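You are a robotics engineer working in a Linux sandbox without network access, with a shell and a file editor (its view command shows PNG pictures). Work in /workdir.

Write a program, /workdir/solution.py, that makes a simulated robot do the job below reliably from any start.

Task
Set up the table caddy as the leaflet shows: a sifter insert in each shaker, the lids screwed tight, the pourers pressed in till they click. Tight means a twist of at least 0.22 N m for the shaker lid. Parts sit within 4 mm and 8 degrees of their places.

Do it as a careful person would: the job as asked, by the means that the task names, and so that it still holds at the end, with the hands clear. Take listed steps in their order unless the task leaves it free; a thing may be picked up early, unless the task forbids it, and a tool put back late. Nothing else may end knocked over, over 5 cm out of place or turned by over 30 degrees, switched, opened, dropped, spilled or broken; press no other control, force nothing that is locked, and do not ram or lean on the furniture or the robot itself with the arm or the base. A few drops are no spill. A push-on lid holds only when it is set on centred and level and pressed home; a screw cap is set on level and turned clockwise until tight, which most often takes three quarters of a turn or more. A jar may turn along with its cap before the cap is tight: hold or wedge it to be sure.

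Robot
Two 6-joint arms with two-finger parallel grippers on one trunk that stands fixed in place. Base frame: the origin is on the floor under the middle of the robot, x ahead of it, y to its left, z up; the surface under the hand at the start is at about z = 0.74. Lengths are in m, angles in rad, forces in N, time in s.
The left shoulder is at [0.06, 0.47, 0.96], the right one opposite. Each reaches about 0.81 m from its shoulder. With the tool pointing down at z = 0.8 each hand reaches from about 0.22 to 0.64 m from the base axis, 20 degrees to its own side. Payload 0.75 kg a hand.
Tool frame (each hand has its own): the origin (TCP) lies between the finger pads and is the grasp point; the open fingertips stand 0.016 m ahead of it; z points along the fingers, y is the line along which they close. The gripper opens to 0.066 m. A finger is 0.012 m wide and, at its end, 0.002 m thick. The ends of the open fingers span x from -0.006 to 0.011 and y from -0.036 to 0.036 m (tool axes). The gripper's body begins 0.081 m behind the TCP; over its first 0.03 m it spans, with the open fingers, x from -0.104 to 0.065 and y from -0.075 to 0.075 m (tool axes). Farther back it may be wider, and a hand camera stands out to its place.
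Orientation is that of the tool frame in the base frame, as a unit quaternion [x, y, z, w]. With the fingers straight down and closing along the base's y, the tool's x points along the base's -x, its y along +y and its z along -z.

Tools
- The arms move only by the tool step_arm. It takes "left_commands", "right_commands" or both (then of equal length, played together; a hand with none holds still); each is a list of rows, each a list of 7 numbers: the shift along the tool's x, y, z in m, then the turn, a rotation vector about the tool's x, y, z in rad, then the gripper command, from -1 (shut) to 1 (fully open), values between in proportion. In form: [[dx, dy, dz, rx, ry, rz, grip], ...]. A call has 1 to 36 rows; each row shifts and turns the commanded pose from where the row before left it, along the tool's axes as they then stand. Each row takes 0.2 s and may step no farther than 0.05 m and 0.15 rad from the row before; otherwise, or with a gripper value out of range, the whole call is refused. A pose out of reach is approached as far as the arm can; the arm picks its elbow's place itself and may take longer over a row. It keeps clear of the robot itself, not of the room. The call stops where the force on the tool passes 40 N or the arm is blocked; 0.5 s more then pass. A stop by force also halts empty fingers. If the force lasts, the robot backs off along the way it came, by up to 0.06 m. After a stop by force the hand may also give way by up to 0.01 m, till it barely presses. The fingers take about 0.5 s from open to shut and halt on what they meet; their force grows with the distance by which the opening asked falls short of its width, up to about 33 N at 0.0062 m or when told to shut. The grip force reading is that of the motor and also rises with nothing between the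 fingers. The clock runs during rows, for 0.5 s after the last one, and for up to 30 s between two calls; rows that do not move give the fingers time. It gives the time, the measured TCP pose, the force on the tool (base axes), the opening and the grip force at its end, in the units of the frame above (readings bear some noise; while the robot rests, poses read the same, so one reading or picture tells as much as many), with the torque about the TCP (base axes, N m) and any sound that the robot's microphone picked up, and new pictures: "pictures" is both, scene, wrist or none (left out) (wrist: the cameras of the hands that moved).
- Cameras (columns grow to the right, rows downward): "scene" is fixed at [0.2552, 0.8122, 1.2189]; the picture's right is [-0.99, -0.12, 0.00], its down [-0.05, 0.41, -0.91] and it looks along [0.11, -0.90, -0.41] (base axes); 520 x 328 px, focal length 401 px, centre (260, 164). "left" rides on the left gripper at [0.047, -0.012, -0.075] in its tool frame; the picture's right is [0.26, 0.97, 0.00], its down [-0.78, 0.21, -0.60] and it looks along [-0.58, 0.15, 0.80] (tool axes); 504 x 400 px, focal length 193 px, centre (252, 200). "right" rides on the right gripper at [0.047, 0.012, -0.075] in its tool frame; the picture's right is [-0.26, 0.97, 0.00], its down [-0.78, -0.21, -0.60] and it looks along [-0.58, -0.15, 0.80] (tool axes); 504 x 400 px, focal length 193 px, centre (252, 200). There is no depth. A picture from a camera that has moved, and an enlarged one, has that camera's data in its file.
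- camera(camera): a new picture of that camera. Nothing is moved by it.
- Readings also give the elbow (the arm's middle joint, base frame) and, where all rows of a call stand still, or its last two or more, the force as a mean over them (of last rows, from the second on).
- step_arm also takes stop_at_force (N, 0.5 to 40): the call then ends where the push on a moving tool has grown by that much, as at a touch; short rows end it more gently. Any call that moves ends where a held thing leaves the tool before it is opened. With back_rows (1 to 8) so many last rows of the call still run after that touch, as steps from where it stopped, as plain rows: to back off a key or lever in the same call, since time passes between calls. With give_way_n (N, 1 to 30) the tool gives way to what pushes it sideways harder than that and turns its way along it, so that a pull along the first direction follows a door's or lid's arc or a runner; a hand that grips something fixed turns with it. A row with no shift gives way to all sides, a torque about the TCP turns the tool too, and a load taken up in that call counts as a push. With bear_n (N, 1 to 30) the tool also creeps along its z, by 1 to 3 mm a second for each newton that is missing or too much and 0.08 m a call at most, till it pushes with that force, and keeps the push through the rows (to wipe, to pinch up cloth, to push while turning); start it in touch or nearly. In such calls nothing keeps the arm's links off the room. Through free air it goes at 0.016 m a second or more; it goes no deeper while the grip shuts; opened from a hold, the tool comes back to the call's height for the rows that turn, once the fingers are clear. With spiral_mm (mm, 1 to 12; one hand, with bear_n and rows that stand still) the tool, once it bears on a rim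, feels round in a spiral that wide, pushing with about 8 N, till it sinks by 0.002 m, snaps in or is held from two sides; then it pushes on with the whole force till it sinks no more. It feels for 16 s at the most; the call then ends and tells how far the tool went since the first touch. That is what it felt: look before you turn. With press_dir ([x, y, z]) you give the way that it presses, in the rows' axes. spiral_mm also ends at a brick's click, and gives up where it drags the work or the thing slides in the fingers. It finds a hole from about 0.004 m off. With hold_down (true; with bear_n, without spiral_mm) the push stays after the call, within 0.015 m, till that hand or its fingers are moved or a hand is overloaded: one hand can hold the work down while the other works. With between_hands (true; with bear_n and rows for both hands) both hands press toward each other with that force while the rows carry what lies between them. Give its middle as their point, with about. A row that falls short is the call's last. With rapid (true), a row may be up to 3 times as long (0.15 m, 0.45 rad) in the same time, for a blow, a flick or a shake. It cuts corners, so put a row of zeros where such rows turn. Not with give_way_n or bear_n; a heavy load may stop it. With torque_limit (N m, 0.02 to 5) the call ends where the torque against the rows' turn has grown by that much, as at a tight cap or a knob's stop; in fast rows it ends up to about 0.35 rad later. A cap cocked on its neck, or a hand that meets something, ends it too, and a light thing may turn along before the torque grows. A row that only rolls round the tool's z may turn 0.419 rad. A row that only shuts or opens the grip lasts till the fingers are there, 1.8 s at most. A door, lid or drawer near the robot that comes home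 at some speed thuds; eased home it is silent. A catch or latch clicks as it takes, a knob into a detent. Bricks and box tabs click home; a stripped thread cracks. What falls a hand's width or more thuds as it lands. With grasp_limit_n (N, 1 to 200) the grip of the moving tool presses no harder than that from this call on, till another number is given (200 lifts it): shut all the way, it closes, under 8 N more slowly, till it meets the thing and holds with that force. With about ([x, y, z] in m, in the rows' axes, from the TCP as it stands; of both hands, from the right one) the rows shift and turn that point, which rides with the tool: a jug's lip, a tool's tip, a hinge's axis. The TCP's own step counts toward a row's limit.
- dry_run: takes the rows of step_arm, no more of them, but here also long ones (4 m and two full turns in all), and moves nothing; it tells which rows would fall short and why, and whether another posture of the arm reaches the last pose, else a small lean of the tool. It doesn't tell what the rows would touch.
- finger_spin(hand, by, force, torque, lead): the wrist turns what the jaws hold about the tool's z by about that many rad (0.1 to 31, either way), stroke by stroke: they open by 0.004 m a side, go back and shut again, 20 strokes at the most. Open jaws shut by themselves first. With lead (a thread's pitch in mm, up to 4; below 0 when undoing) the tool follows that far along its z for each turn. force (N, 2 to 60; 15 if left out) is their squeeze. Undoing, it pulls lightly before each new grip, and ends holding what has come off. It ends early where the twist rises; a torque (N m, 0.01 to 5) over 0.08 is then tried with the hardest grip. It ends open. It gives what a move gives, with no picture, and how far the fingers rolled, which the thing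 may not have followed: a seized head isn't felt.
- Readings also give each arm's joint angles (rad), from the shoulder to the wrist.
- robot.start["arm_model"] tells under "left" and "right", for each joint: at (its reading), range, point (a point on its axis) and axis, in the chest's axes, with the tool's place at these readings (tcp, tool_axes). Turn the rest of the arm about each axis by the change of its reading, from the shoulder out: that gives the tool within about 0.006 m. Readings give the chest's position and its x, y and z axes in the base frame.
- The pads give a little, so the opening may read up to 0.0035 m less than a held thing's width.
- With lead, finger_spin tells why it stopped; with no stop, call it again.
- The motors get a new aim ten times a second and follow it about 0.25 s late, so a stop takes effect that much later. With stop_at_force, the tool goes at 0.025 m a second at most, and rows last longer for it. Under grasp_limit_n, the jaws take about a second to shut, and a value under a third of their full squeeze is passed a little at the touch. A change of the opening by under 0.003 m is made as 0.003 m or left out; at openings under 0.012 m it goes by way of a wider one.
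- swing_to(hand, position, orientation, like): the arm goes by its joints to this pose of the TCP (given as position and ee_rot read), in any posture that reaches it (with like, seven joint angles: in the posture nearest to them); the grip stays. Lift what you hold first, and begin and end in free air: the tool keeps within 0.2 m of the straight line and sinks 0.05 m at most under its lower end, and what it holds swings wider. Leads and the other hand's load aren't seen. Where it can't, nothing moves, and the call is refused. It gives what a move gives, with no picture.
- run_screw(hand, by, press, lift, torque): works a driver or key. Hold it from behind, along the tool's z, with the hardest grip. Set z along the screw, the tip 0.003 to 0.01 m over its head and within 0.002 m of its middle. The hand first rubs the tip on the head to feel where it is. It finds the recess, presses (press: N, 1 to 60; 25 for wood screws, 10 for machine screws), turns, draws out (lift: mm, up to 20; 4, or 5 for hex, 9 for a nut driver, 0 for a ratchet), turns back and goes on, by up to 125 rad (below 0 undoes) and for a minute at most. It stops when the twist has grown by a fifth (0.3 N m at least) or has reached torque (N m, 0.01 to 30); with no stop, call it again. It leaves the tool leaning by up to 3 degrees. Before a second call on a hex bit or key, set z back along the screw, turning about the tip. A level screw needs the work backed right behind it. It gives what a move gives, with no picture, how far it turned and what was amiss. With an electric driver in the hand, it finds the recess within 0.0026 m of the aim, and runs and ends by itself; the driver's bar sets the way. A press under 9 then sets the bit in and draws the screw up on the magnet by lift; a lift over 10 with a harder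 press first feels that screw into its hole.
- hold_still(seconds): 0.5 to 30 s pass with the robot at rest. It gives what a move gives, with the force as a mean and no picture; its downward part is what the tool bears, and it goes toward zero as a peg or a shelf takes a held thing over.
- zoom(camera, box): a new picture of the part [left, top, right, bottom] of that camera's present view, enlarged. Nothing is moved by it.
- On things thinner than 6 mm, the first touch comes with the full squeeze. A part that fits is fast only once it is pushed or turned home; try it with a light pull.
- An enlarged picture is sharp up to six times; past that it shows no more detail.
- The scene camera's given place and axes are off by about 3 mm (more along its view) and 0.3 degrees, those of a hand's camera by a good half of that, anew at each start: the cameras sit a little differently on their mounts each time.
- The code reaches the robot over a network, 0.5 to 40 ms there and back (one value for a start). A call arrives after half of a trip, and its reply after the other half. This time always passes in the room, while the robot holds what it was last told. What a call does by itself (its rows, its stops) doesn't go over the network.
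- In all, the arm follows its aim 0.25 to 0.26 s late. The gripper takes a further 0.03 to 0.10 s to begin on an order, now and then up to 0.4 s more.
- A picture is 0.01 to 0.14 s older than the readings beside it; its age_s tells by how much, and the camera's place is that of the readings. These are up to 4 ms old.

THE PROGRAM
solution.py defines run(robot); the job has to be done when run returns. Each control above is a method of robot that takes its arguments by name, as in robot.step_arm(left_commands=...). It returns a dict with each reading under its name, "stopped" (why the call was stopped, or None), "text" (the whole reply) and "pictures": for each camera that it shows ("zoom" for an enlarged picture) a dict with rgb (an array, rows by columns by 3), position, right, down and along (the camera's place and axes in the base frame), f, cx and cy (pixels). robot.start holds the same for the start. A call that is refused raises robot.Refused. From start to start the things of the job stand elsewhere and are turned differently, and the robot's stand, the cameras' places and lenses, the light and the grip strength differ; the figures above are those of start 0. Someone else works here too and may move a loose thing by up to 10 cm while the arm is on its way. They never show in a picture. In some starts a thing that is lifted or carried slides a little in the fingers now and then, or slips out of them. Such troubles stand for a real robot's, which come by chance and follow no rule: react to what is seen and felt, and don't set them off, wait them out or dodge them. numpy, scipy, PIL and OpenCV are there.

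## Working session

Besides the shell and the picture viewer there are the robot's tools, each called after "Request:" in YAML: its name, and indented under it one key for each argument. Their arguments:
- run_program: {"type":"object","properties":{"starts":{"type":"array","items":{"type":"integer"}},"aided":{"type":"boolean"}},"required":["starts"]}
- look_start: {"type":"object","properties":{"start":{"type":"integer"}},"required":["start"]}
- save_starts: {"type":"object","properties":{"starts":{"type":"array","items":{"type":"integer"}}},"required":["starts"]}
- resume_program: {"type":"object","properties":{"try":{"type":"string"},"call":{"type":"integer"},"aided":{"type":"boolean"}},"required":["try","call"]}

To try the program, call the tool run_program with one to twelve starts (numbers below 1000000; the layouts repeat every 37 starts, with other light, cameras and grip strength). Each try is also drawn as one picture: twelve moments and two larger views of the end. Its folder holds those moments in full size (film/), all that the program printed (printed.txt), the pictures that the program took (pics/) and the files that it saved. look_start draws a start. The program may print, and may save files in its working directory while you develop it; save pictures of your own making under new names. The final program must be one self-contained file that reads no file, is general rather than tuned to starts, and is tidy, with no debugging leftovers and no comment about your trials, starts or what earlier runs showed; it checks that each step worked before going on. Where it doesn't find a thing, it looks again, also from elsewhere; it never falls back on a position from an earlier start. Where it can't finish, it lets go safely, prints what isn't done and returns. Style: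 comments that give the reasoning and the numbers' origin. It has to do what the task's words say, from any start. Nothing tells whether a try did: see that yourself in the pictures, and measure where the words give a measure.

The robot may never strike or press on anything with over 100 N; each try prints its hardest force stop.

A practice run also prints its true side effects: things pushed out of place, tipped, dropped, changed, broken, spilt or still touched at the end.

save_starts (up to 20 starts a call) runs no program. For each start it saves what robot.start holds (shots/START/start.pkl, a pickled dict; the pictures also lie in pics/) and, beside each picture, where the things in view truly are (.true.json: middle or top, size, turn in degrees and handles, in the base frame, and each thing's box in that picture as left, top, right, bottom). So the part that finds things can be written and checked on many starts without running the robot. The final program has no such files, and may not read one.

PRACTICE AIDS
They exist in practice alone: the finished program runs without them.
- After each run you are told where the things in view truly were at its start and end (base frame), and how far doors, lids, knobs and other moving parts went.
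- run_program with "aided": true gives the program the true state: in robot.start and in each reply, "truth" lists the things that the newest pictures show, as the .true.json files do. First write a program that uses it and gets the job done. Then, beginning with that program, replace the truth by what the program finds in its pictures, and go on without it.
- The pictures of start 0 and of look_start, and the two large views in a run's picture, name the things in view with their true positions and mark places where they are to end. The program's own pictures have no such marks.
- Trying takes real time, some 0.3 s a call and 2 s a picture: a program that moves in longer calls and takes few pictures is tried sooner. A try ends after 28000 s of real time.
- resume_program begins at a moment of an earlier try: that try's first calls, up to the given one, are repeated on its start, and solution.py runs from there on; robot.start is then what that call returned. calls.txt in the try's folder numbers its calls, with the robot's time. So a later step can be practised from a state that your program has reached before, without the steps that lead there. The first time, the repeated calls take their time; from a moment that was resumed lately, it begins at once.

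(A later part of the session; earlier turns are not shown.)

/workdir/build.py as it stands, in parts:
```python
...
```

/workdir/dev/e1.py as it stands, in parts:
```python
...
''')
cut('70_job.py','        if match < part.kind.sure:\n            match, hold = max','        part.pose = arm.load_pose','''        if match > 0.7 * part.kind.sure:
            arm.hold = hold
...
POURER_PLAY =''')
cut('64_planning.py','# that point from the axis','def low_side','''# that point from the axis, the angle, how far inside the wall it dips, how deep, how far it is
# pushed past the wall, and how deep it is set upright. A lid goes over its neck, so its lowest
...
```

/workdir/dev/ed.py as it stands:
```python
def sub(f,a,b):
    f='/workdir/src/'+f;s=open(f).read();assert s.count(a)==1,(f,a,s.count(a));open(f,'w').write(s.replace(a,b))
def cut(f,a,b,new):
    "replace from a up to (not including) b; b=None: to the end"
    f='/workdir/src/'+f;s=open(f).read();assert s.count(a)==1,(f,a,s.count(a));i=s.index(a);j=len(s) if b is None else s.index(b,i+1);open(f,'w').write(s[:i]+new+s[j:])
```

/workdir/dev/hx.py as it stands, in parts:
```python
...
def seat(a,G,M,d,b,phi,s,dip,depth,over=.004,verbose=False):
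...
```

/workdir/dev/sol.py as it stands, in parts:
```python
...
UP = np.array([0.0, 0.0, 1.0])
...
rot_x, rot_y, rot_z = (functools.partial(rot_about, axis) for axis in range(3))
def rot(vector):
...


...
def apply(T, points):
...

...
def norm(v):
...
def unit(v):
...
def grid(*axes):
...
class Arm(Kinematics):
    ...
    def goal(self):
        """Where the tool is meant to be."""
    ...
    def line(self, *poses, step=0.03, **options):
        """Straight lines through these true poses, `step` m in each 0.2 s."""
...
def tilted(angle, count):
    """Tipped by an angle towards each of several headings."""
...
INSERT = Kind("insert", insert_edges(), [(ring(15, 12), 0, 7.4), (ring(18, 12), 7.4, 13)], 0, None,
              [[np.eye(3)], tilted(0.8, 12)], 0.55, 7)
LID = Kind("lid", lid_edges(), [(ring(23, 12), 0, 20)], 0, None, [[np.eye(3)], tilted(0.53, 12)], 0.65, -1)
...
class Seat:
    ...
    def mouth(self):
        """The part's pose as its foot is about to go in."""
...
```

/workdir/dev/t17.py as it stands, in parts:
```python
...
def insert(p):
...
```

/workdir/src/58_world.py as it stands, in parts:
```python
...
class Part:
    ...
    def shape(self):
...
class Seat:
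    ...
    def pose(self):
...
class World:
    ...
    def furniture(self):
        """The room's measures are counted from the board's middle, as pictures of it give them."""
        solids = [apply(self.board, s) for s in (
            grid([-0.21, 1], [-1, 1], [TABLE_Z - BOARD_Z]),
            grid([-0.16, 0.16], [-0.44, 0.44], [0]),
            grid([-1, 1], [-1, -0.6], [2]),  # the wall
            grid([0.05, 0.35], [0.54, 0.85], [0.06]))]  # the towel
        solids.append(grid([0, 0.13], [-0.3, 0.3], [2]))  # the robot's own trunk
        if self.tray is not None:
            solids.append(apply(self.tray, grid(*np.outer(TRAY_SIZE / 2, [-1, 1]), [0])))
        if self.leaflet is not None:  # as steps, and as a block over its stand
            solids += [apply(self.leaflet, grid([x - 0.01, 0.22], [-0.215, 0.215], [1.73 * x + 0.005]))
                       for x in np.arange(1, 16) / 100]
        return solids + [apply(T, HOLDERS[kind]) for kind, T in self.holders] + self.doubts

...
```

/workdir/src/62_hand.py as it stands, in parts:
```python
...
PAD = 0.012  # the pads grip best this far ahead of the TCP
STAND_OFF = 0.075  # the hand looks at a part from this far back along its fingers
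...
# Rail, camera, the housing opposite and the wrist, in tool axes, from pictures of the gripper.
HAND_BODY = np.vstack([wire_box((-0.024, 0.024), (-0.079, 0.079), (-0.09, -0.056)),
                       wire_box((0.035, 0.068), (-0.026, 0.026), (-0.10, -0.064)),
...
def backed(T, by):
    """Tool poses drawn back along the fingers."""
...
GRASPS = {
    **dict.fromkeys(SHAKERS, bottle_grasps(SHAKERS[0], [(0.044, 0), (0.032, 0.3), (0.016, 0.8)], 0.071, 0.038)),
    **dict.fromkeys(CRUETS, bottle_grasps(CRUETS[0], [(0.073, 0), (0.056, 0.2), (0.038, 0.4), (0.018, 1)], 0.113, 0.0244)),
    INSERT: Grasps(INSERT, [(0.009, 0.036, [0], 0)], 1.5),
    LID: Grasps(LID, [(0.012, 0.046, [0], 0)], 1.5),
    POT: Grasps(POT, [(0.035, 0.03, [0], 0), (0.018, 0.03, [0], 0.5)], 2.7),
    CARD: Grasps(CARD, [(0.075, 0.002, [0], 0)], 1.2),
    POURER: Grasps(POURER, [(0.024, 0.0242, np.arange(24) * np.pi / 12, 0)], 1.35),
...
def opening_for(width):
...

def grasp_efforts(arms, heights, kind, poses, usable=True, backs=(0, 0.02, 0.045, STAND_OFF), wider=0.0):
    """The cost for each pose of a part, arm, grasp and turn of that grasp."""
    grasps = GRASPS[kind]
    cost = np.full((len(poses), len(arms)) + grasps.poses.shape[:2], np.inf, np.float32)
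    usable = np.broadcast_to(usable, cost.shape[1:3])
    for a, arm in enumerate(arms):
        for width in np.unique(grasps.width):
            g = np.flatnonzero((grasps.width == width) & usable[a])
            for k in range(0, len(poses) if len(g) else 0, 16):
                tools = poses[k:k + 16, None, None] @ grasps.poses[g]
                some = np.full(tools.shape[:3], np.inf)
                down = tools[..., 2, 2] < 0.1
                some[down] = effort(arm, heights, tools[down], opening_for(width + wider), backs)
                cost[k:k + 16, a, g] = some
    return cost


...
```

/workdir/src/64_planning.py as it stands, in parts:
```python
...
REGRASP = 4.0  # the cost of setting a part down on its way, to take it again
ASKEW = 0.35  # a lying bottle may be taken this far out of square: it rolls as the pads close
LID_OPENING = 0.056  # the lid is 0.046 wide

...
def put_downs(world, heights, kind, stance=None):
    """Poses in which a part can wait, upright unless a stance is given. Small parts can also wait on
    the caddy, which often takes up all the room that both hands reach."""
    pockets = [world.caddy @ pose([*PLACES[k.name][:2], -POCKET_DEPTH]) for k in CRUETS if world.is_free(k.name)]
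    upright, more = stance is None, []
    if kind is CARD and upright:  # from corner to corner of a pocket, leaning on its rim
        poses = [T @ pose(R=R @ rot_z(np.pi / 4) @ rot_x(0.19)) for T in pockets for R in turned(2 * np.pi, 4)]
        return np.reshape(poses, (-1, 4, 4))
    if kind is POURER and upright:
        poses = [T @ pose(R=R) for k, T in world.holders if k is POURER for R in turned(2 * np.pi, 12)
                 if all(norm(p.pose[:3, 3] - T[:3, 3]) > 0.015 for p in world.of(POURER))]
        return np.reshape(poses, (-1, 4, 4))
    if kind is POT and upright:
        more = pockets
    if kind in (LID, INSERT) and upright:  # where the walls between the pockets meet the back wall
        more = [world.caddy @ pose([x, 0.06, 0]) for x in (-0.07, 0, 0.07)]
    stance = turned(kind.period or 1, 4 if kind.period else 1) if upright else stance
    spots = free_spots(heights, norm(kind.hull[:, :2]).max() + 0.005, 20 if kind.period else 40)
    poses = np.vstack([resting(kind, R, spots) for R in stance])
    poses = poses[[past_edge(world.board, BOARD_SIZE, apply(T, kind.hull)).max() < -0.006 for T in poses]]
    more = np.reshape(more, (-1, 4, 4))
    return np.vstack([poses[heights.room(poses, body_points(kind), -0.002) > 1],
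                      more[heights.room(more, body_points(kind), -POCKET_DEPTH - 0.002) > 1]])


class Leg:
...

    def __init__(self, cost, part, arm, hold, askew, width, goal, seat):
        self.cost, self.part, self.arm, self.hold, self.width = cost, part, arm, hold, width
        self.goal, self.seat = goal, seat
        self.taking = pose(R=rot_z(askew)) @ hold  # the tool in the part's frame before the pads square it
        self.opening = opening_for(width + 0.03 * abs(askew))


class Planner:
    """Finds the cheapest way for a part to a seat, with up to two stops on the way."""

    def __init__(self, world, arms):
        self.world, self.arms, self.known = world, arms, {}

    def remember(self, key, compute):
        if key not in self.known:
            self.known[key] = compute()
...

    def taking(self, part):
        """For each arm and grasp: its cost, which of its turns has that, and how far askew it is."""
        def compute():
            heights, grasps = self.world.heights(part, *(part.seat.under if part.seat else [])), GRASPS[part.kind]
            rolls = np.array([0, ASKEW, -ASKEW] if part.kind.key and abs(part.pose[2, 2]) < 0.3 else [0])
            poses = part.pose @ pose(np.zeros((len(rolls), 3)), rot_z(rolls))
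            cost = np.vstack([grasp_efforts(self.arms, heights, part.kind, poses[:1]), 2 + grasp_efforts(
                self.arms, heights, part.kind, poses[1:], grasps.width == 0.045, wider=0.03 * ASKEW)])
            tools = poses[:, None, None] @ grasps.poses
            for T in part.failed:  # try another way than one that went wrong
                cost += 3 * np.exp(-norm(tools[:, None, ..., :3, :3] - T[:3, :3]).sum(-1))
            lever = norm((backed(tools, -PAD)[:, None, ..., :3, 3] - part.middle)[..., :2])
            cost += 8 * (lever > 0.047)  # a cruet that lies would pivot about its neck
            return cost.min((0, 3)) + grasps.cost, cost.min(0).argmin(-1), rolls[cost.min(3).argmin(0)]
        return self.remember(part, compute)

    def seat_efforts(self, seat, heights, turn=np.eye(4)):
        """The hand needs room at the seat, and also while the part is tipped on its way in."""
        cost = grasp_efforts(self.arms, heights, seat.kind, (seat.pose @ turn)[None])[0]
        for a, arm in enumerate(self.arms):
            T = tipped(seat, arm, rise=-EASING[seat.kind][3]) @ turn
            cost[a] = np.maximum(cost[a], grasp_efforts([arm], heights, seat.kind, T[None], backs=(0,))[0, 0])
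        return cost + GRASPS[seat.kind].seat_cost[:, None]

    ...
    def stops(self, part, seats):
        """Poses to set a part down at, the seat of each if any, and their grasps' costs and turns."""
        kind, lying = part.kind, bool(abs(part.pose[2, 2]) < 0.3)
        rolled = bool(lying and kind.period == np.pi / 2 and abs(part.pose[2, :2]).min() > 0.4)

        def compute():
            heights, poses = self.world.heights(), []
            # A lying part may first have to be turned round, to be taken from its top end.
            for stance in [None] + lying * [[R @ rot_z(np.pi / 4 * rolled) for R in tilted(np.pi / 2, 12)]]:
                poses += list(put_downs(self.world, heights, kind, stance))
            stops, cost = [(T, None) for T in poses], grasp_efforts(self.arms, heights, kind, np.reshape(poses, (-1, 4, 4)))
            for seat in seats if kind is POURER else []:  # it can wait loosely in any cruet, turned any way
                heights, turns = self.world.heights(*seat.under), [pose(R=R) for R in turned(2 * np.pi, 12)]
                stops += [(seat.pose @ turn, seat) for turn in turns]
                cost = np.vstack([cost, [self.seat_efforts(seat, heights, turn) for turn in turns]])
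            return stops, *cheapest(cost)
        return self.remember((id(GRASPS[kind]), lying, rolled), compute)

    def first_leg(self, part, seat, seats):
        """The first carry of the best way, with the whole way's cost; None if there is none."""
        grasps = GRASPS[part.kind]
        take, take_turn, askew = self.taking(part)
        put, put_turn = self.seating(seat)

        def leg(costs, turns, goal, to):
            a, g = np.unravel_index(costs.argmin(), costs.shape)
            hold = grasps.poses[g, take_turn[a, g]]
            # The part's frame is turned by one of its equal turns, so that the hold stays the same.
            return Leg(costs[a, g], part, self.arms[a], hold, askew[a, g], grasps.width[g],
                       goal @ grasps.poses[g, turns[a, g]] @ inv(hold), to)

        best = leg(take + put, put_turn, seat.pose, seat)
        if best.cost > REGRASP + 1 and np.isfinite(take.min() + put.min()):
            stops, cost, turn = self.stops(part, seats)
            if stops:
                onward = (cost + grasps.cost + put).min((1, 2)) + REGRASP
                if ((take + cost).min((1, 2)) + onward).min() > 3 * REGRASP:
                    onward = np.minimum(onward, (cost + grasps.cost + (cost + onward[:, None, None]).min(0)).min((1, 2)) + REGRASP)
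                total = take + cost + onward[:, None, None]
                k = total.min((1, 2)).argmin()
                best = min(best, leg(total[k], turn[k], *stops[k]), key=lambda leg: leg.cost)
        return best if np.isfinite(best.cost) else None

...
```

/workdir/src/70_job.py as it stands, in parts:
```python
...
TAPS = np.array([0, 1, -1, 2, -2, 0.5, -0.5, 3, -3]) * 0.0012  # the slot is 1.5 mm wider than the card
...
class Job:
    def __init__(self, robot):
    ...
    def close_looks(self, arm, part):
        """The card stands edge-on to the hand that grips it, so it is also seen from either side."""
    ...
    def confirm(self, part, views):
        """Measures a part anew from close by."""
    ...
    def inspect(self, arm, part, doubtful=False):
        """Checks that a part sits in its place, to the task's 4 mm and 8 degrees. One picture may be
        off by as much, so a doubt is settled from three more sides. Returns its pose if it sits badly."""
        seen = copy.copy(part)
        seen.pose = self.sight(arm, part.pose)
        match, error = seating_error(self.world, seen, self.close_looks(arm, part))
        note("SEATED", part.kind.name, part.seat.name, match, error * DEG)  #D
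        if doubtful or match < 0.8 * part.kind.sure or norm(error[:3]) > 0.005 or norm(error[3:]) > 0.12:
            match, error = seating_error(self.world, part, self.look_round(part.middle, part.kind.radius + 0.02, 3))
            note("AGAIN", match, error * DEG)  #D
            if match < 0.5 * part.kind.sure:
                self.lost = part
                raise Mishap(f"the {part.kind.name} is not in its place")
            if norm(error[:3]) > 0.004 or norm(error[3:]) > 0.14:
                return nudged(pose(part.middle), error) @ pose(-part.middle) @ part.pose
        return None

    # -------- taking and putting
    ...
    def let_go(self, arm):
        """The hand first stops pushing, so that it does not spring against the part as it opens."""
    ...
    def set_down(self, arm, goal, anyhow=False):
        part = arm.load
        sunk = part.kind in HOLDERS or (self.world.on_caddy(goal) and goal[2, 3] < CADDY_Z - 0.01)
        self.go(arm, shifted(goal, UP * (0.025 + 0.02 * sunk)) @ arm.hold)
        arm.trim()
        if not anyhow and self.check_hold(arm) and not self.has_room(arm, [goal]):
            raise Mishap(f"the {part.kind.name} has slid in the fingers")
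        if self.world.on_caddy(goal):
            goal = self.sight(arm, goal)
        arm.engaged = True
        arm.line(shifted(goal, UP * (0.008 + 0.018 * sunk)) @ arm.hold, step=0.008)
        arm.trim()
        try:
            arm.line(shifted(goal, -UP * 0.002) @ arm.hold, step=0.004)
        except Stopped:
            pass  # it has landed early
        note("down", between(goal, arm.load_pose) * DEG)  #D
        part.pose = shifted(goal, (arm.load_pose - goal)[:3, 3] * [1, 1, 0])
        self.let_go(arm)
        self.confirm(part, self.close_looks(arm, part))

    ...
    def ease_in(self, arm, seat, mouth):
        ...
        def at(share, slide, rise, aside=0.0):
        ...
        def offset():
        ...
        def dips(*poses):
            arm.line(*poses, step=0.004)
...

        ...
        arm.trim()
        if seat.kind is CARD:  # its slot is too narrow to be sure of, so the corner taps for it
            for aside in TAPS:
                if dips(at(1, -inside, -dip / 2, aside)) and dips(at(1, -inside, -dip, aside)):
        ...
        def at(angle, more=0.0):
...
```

```bash
cd /workdir; python3 - <<'E'
import sys;sys.path.insert(0,'dev')
from ed import *
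f='62_hand.py'
sub(f,'(-0.079, 0.079)','(-0.076, 0.076)')
sub(f,'(0.016, 0.8)]','(0.016, 0.8), (0.009, 2.5)]')
sub(f,'(0.018, 1)]','(0.018, 1), (0.01, 2.5)]')
sub(f,'[(0.035, 0.03, [0], 0), (0.018, 0.03, [0], 0.5)]','[(0.035, 0.03, [0], 0), (0.018, 0.03, [0], 0.5), (0.04, 0.03, [0], 1)]')
sub(f,'[(0.075, 0.002, [0], 0)]','[(0.075, 0.002, [0], 0), (0.088, 0.002, [0], 1)]')
sub(f,'''def grasp_efforts(arms, heights, kind, poses, usable=True, backs=(0, 0.02, 0.045, STAND_OFF), wider=0.0):''','''def grasp_efforts(arms, heights, kind, poses, backs=(0, 0.02, 0.045, STAND_OFF), wider=0.0):''')
sub(f,'''    usable = np.broadcast_to(usable, cost.shape[1:3])
''','')
sub(f,'''g = np.flatnonzero((grasps.width == width) & usable[a])
            for k in range(0, len(poses) if len(g) else 0, 16):''','''g = np.flatnonzero(grasps.width == width)
            for k in range(0, len(poses), 16):''')
f='64_planning.py'
sub(f,'''ASKEW = 0.35  # a lying bottle may be taken this far out of square: it rolls as the pads close
''','''# How the open hand may come to a part: how far out of square, how much wider than usual, and the cost.
# Only a lying bottle is taken out of square, by two sides; it rolls as the pads close.
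APPROACHES = np.array([(0, 0, 0), (0, -0.007, 3), (0.35, 0.01, 2), (-0.35, 0.01, 2)])
''')
cut(f,'''    def __init__(self, cost, part, arm, hold, askew''','''class Planner''','''    def __init__(self, cost, part, arm, hold, approach, width, goal, seat):
        self.cost, self.part, self.arm, self.hold, self.width = cost, part, arm, hold, width
        self.goal, self.seat = goal, seat
        self.taking = pose(R=rot_z(approach[0])) @ hold  # the tool in the part's frame before the pads square it
        self.opening = opening_for(width + approach[1])


''')
cut(f,'''    def taking(self, part):''','''    def seat_efforts''','''    def taking(self, part):
        """For each arm and grasp: its cost, and the turn and the approach that have this cost."""
        def compute():
            heights, grasps = self.world.heights(part, *(part.seat.under if part.seat else [])), GRASPS[part.kind]
            cost = []
            for roll, wider, extra in APPROACHES[:4 if part.kind.key and abs(part.pose[2, 2]) < 0.3 else 2]:
                T = part.pose @ pose(R=rot_z(roll))
                some, tools = grasp_efforts(self.arms, heights, part.kind, T[None], wider=wider)[0], T @ grasps.poses
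                some[:, (grasps.width != 0.045) & (roll != 0)] = np.inf
                for failed in part.failed:  # try another way than one that went wrong
                    some += 3 * np.exp(-norm(tools[..., :3, :3] - failed[:3, :3]).sum(-1))
                lever = norm((backed(tools, -PAD)[..., :3, 3] - part.middle)[..., :2])
                cost.append(some + extra + 8 * (lever > 0.047))  # a cruet that lies would pivot about its neck
            cost = np.array(cost)
            return cost.min((0, 3)) + grasps.cost, cost.min(0).argmin(-1), APPROACHES[cost.min(3).argmin(0)]
        return self.remember(part, compute)

''')
sub(f,'take, take_turn, askew = self','take, take_turn, approach = self')
sub(f,'hold, askew[a, g], grasps','hold, approach[a, g], grasps')
sub(f,'''        rolled = bool(lying and''','''        leaning = bool(kind in (LID, INSERT) and part.pose[2, 2] < 0.8)
        rolled = bool(lying and''')
sub(f,'''            for stance in [None] + lying * [[R @ rot_z(np.pi / 4 * rolled) for R in tilted(np.pi / 2, 12)]]:
''','''            # A flat one that leans far may be let go tilted, to rock back onto its foot.
            for stance in ([None] + lying * [[R @ rot_z(np.pi / 4 * rolled) for R in tilted(np.pi / 2, 12)]]
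                           + leaning * [tilted(0.6, 6)]):
''')
sub(f,'lying, rolled), compute)','lying, rolled, leaning), compute)')
sub(f,'20 if kind.period else 40)','40 if len(stance) == 1 else 20)')
sub('58_world.py','''grid([x - 0.01, 0.22], [-0.215, 0.215], [1.73 * x + 0.005]))
                       for x in np.arange(1, 16) / 100]''','''grid([x - 0.005, 0.22], [-0.212, 0.212], [1.73 * x + 0.003]))
                       for x in np.arange(1, 31) / 200]''')
sub('70_job.py','''        self.let_go(arm)
        self.confirm(part, self.close_looks(arm, part))''','''        if 0.75 < goal[2, 2] < 0.9 and not anyhow:  # it rocks back about its lowest point
            low = min(apply(part.pose, part.kind.hull), key=lambda p: p[2])
            part.pose = pose(low, rot(unit(np.cross(goal[:3, 2], UP)) * np.arccos(goal[2, 2]))) @ pose(-low) @ part.pose
        self.let_go(arm)
        self.confirm(part, self.close_looks(arm, part))''')
E
grep -n "grasp_efforts(" src/*.py | cut -c1-170; cd dev; export OMP_NUM_THREADS=1 OPENBLAS_NUM_THREADS=1; C=11 python3 tplan.py 114 118 115 > o1 2>&1 & C=11 python3 tplan.py 123 126 127 131 > o2 2>&1; wait; cat o1 o2 | cut -c1-260
```

```text
src/62_hand.py:129:def grasp_efforts(arms, heights, kind, poses, backs=(0, 0.02, 0.045, STAND_OFF), wider=0.0):
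src/64_planning.py:74:                some, tools = grasp_efforts(self.arms, heights, part.kind, T[None], wider=wider)[0], T @ grasps.poses
src/64_planning.py:86:        cost = grasp_efforts(self.arms, heights, seat.kind, (seat.pose @ turn)[None])[0]
src/64_planning.py:89:            cost[a] = np.maximum(cost[a], grasp_efforts([arm], heights, seat.kind, T[None], backs=(0,))[0, 0])
src/64_planning.py:118:            stops, cost = [(T, None) for T in poses], grasp_efforts(self.arms, heights, kind, np.reshape(poses, (-1, 4, 4)))
114 c 0.53 -0.02 0 26s SLIDEc[-38.   0.] oll:R16(w45,z38,l-1.6)~>_ oll:R12(w45,z73,l0.8)~> vir:R20(w45,z18,l2.2)~>_ vir:R11(w45,z73,l1.5)~> por:R13(w24,z24,l1.1)>c
118 c 0.50 -0.01 91 14s sat:L17(w45,z16,l2.4)>_ chl:R13(w45,z38,l-1.6)~>_
115 c 0.48 -0.02 0 9s chl:R11(w45,z18,l2.1)>_
123 c 0.49 -0.06 85 13s SLIDEc[-26.  27.] tos:R15(w30,z35,l0.5)>c cad:R12(w2,z75,l0.1)>c
126 c 0.47 -0.02 0 9s oll:R27(w45,z10,l1.9)>_
127 c 0.50 -0.04 -170 12s chl:R11(w45,z18,l2.1)>_
131 c 0.44 -0.05 90 13s vir:R13(w45,z18,l2.1)~>_
```

```bash
cd /workdir; python3 - <<'E'
import sys;sys.path.insert(0,'dev')
from ed import *
sub('64_planning.py','''[..., :3, 3] - part.middle)[..., :2])
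''','''[..., :3, 3] - apply(T, 0.85 * part.kind.middle))[..., :2])
''')
cut('70_job.py','''            for aside in TAPS:''','''            else:
                return None''','''            miss = 0.0
            for aside in TAPS:
                free, felt = dips(at(1, -inside, -dip / 2, aside - miss)), offset() @ mouth[:3, 1]
                if free and dips(at(1, -inside, -dip, aside - miss)):
                    break
                arm.line(at(1, -inside, 0.005, aside - miss), step=0.006)
                miss += (felt - aside) / 2
''')
E
python3 build.py; python3 -c "import solution"
```

```text
(no output)
```

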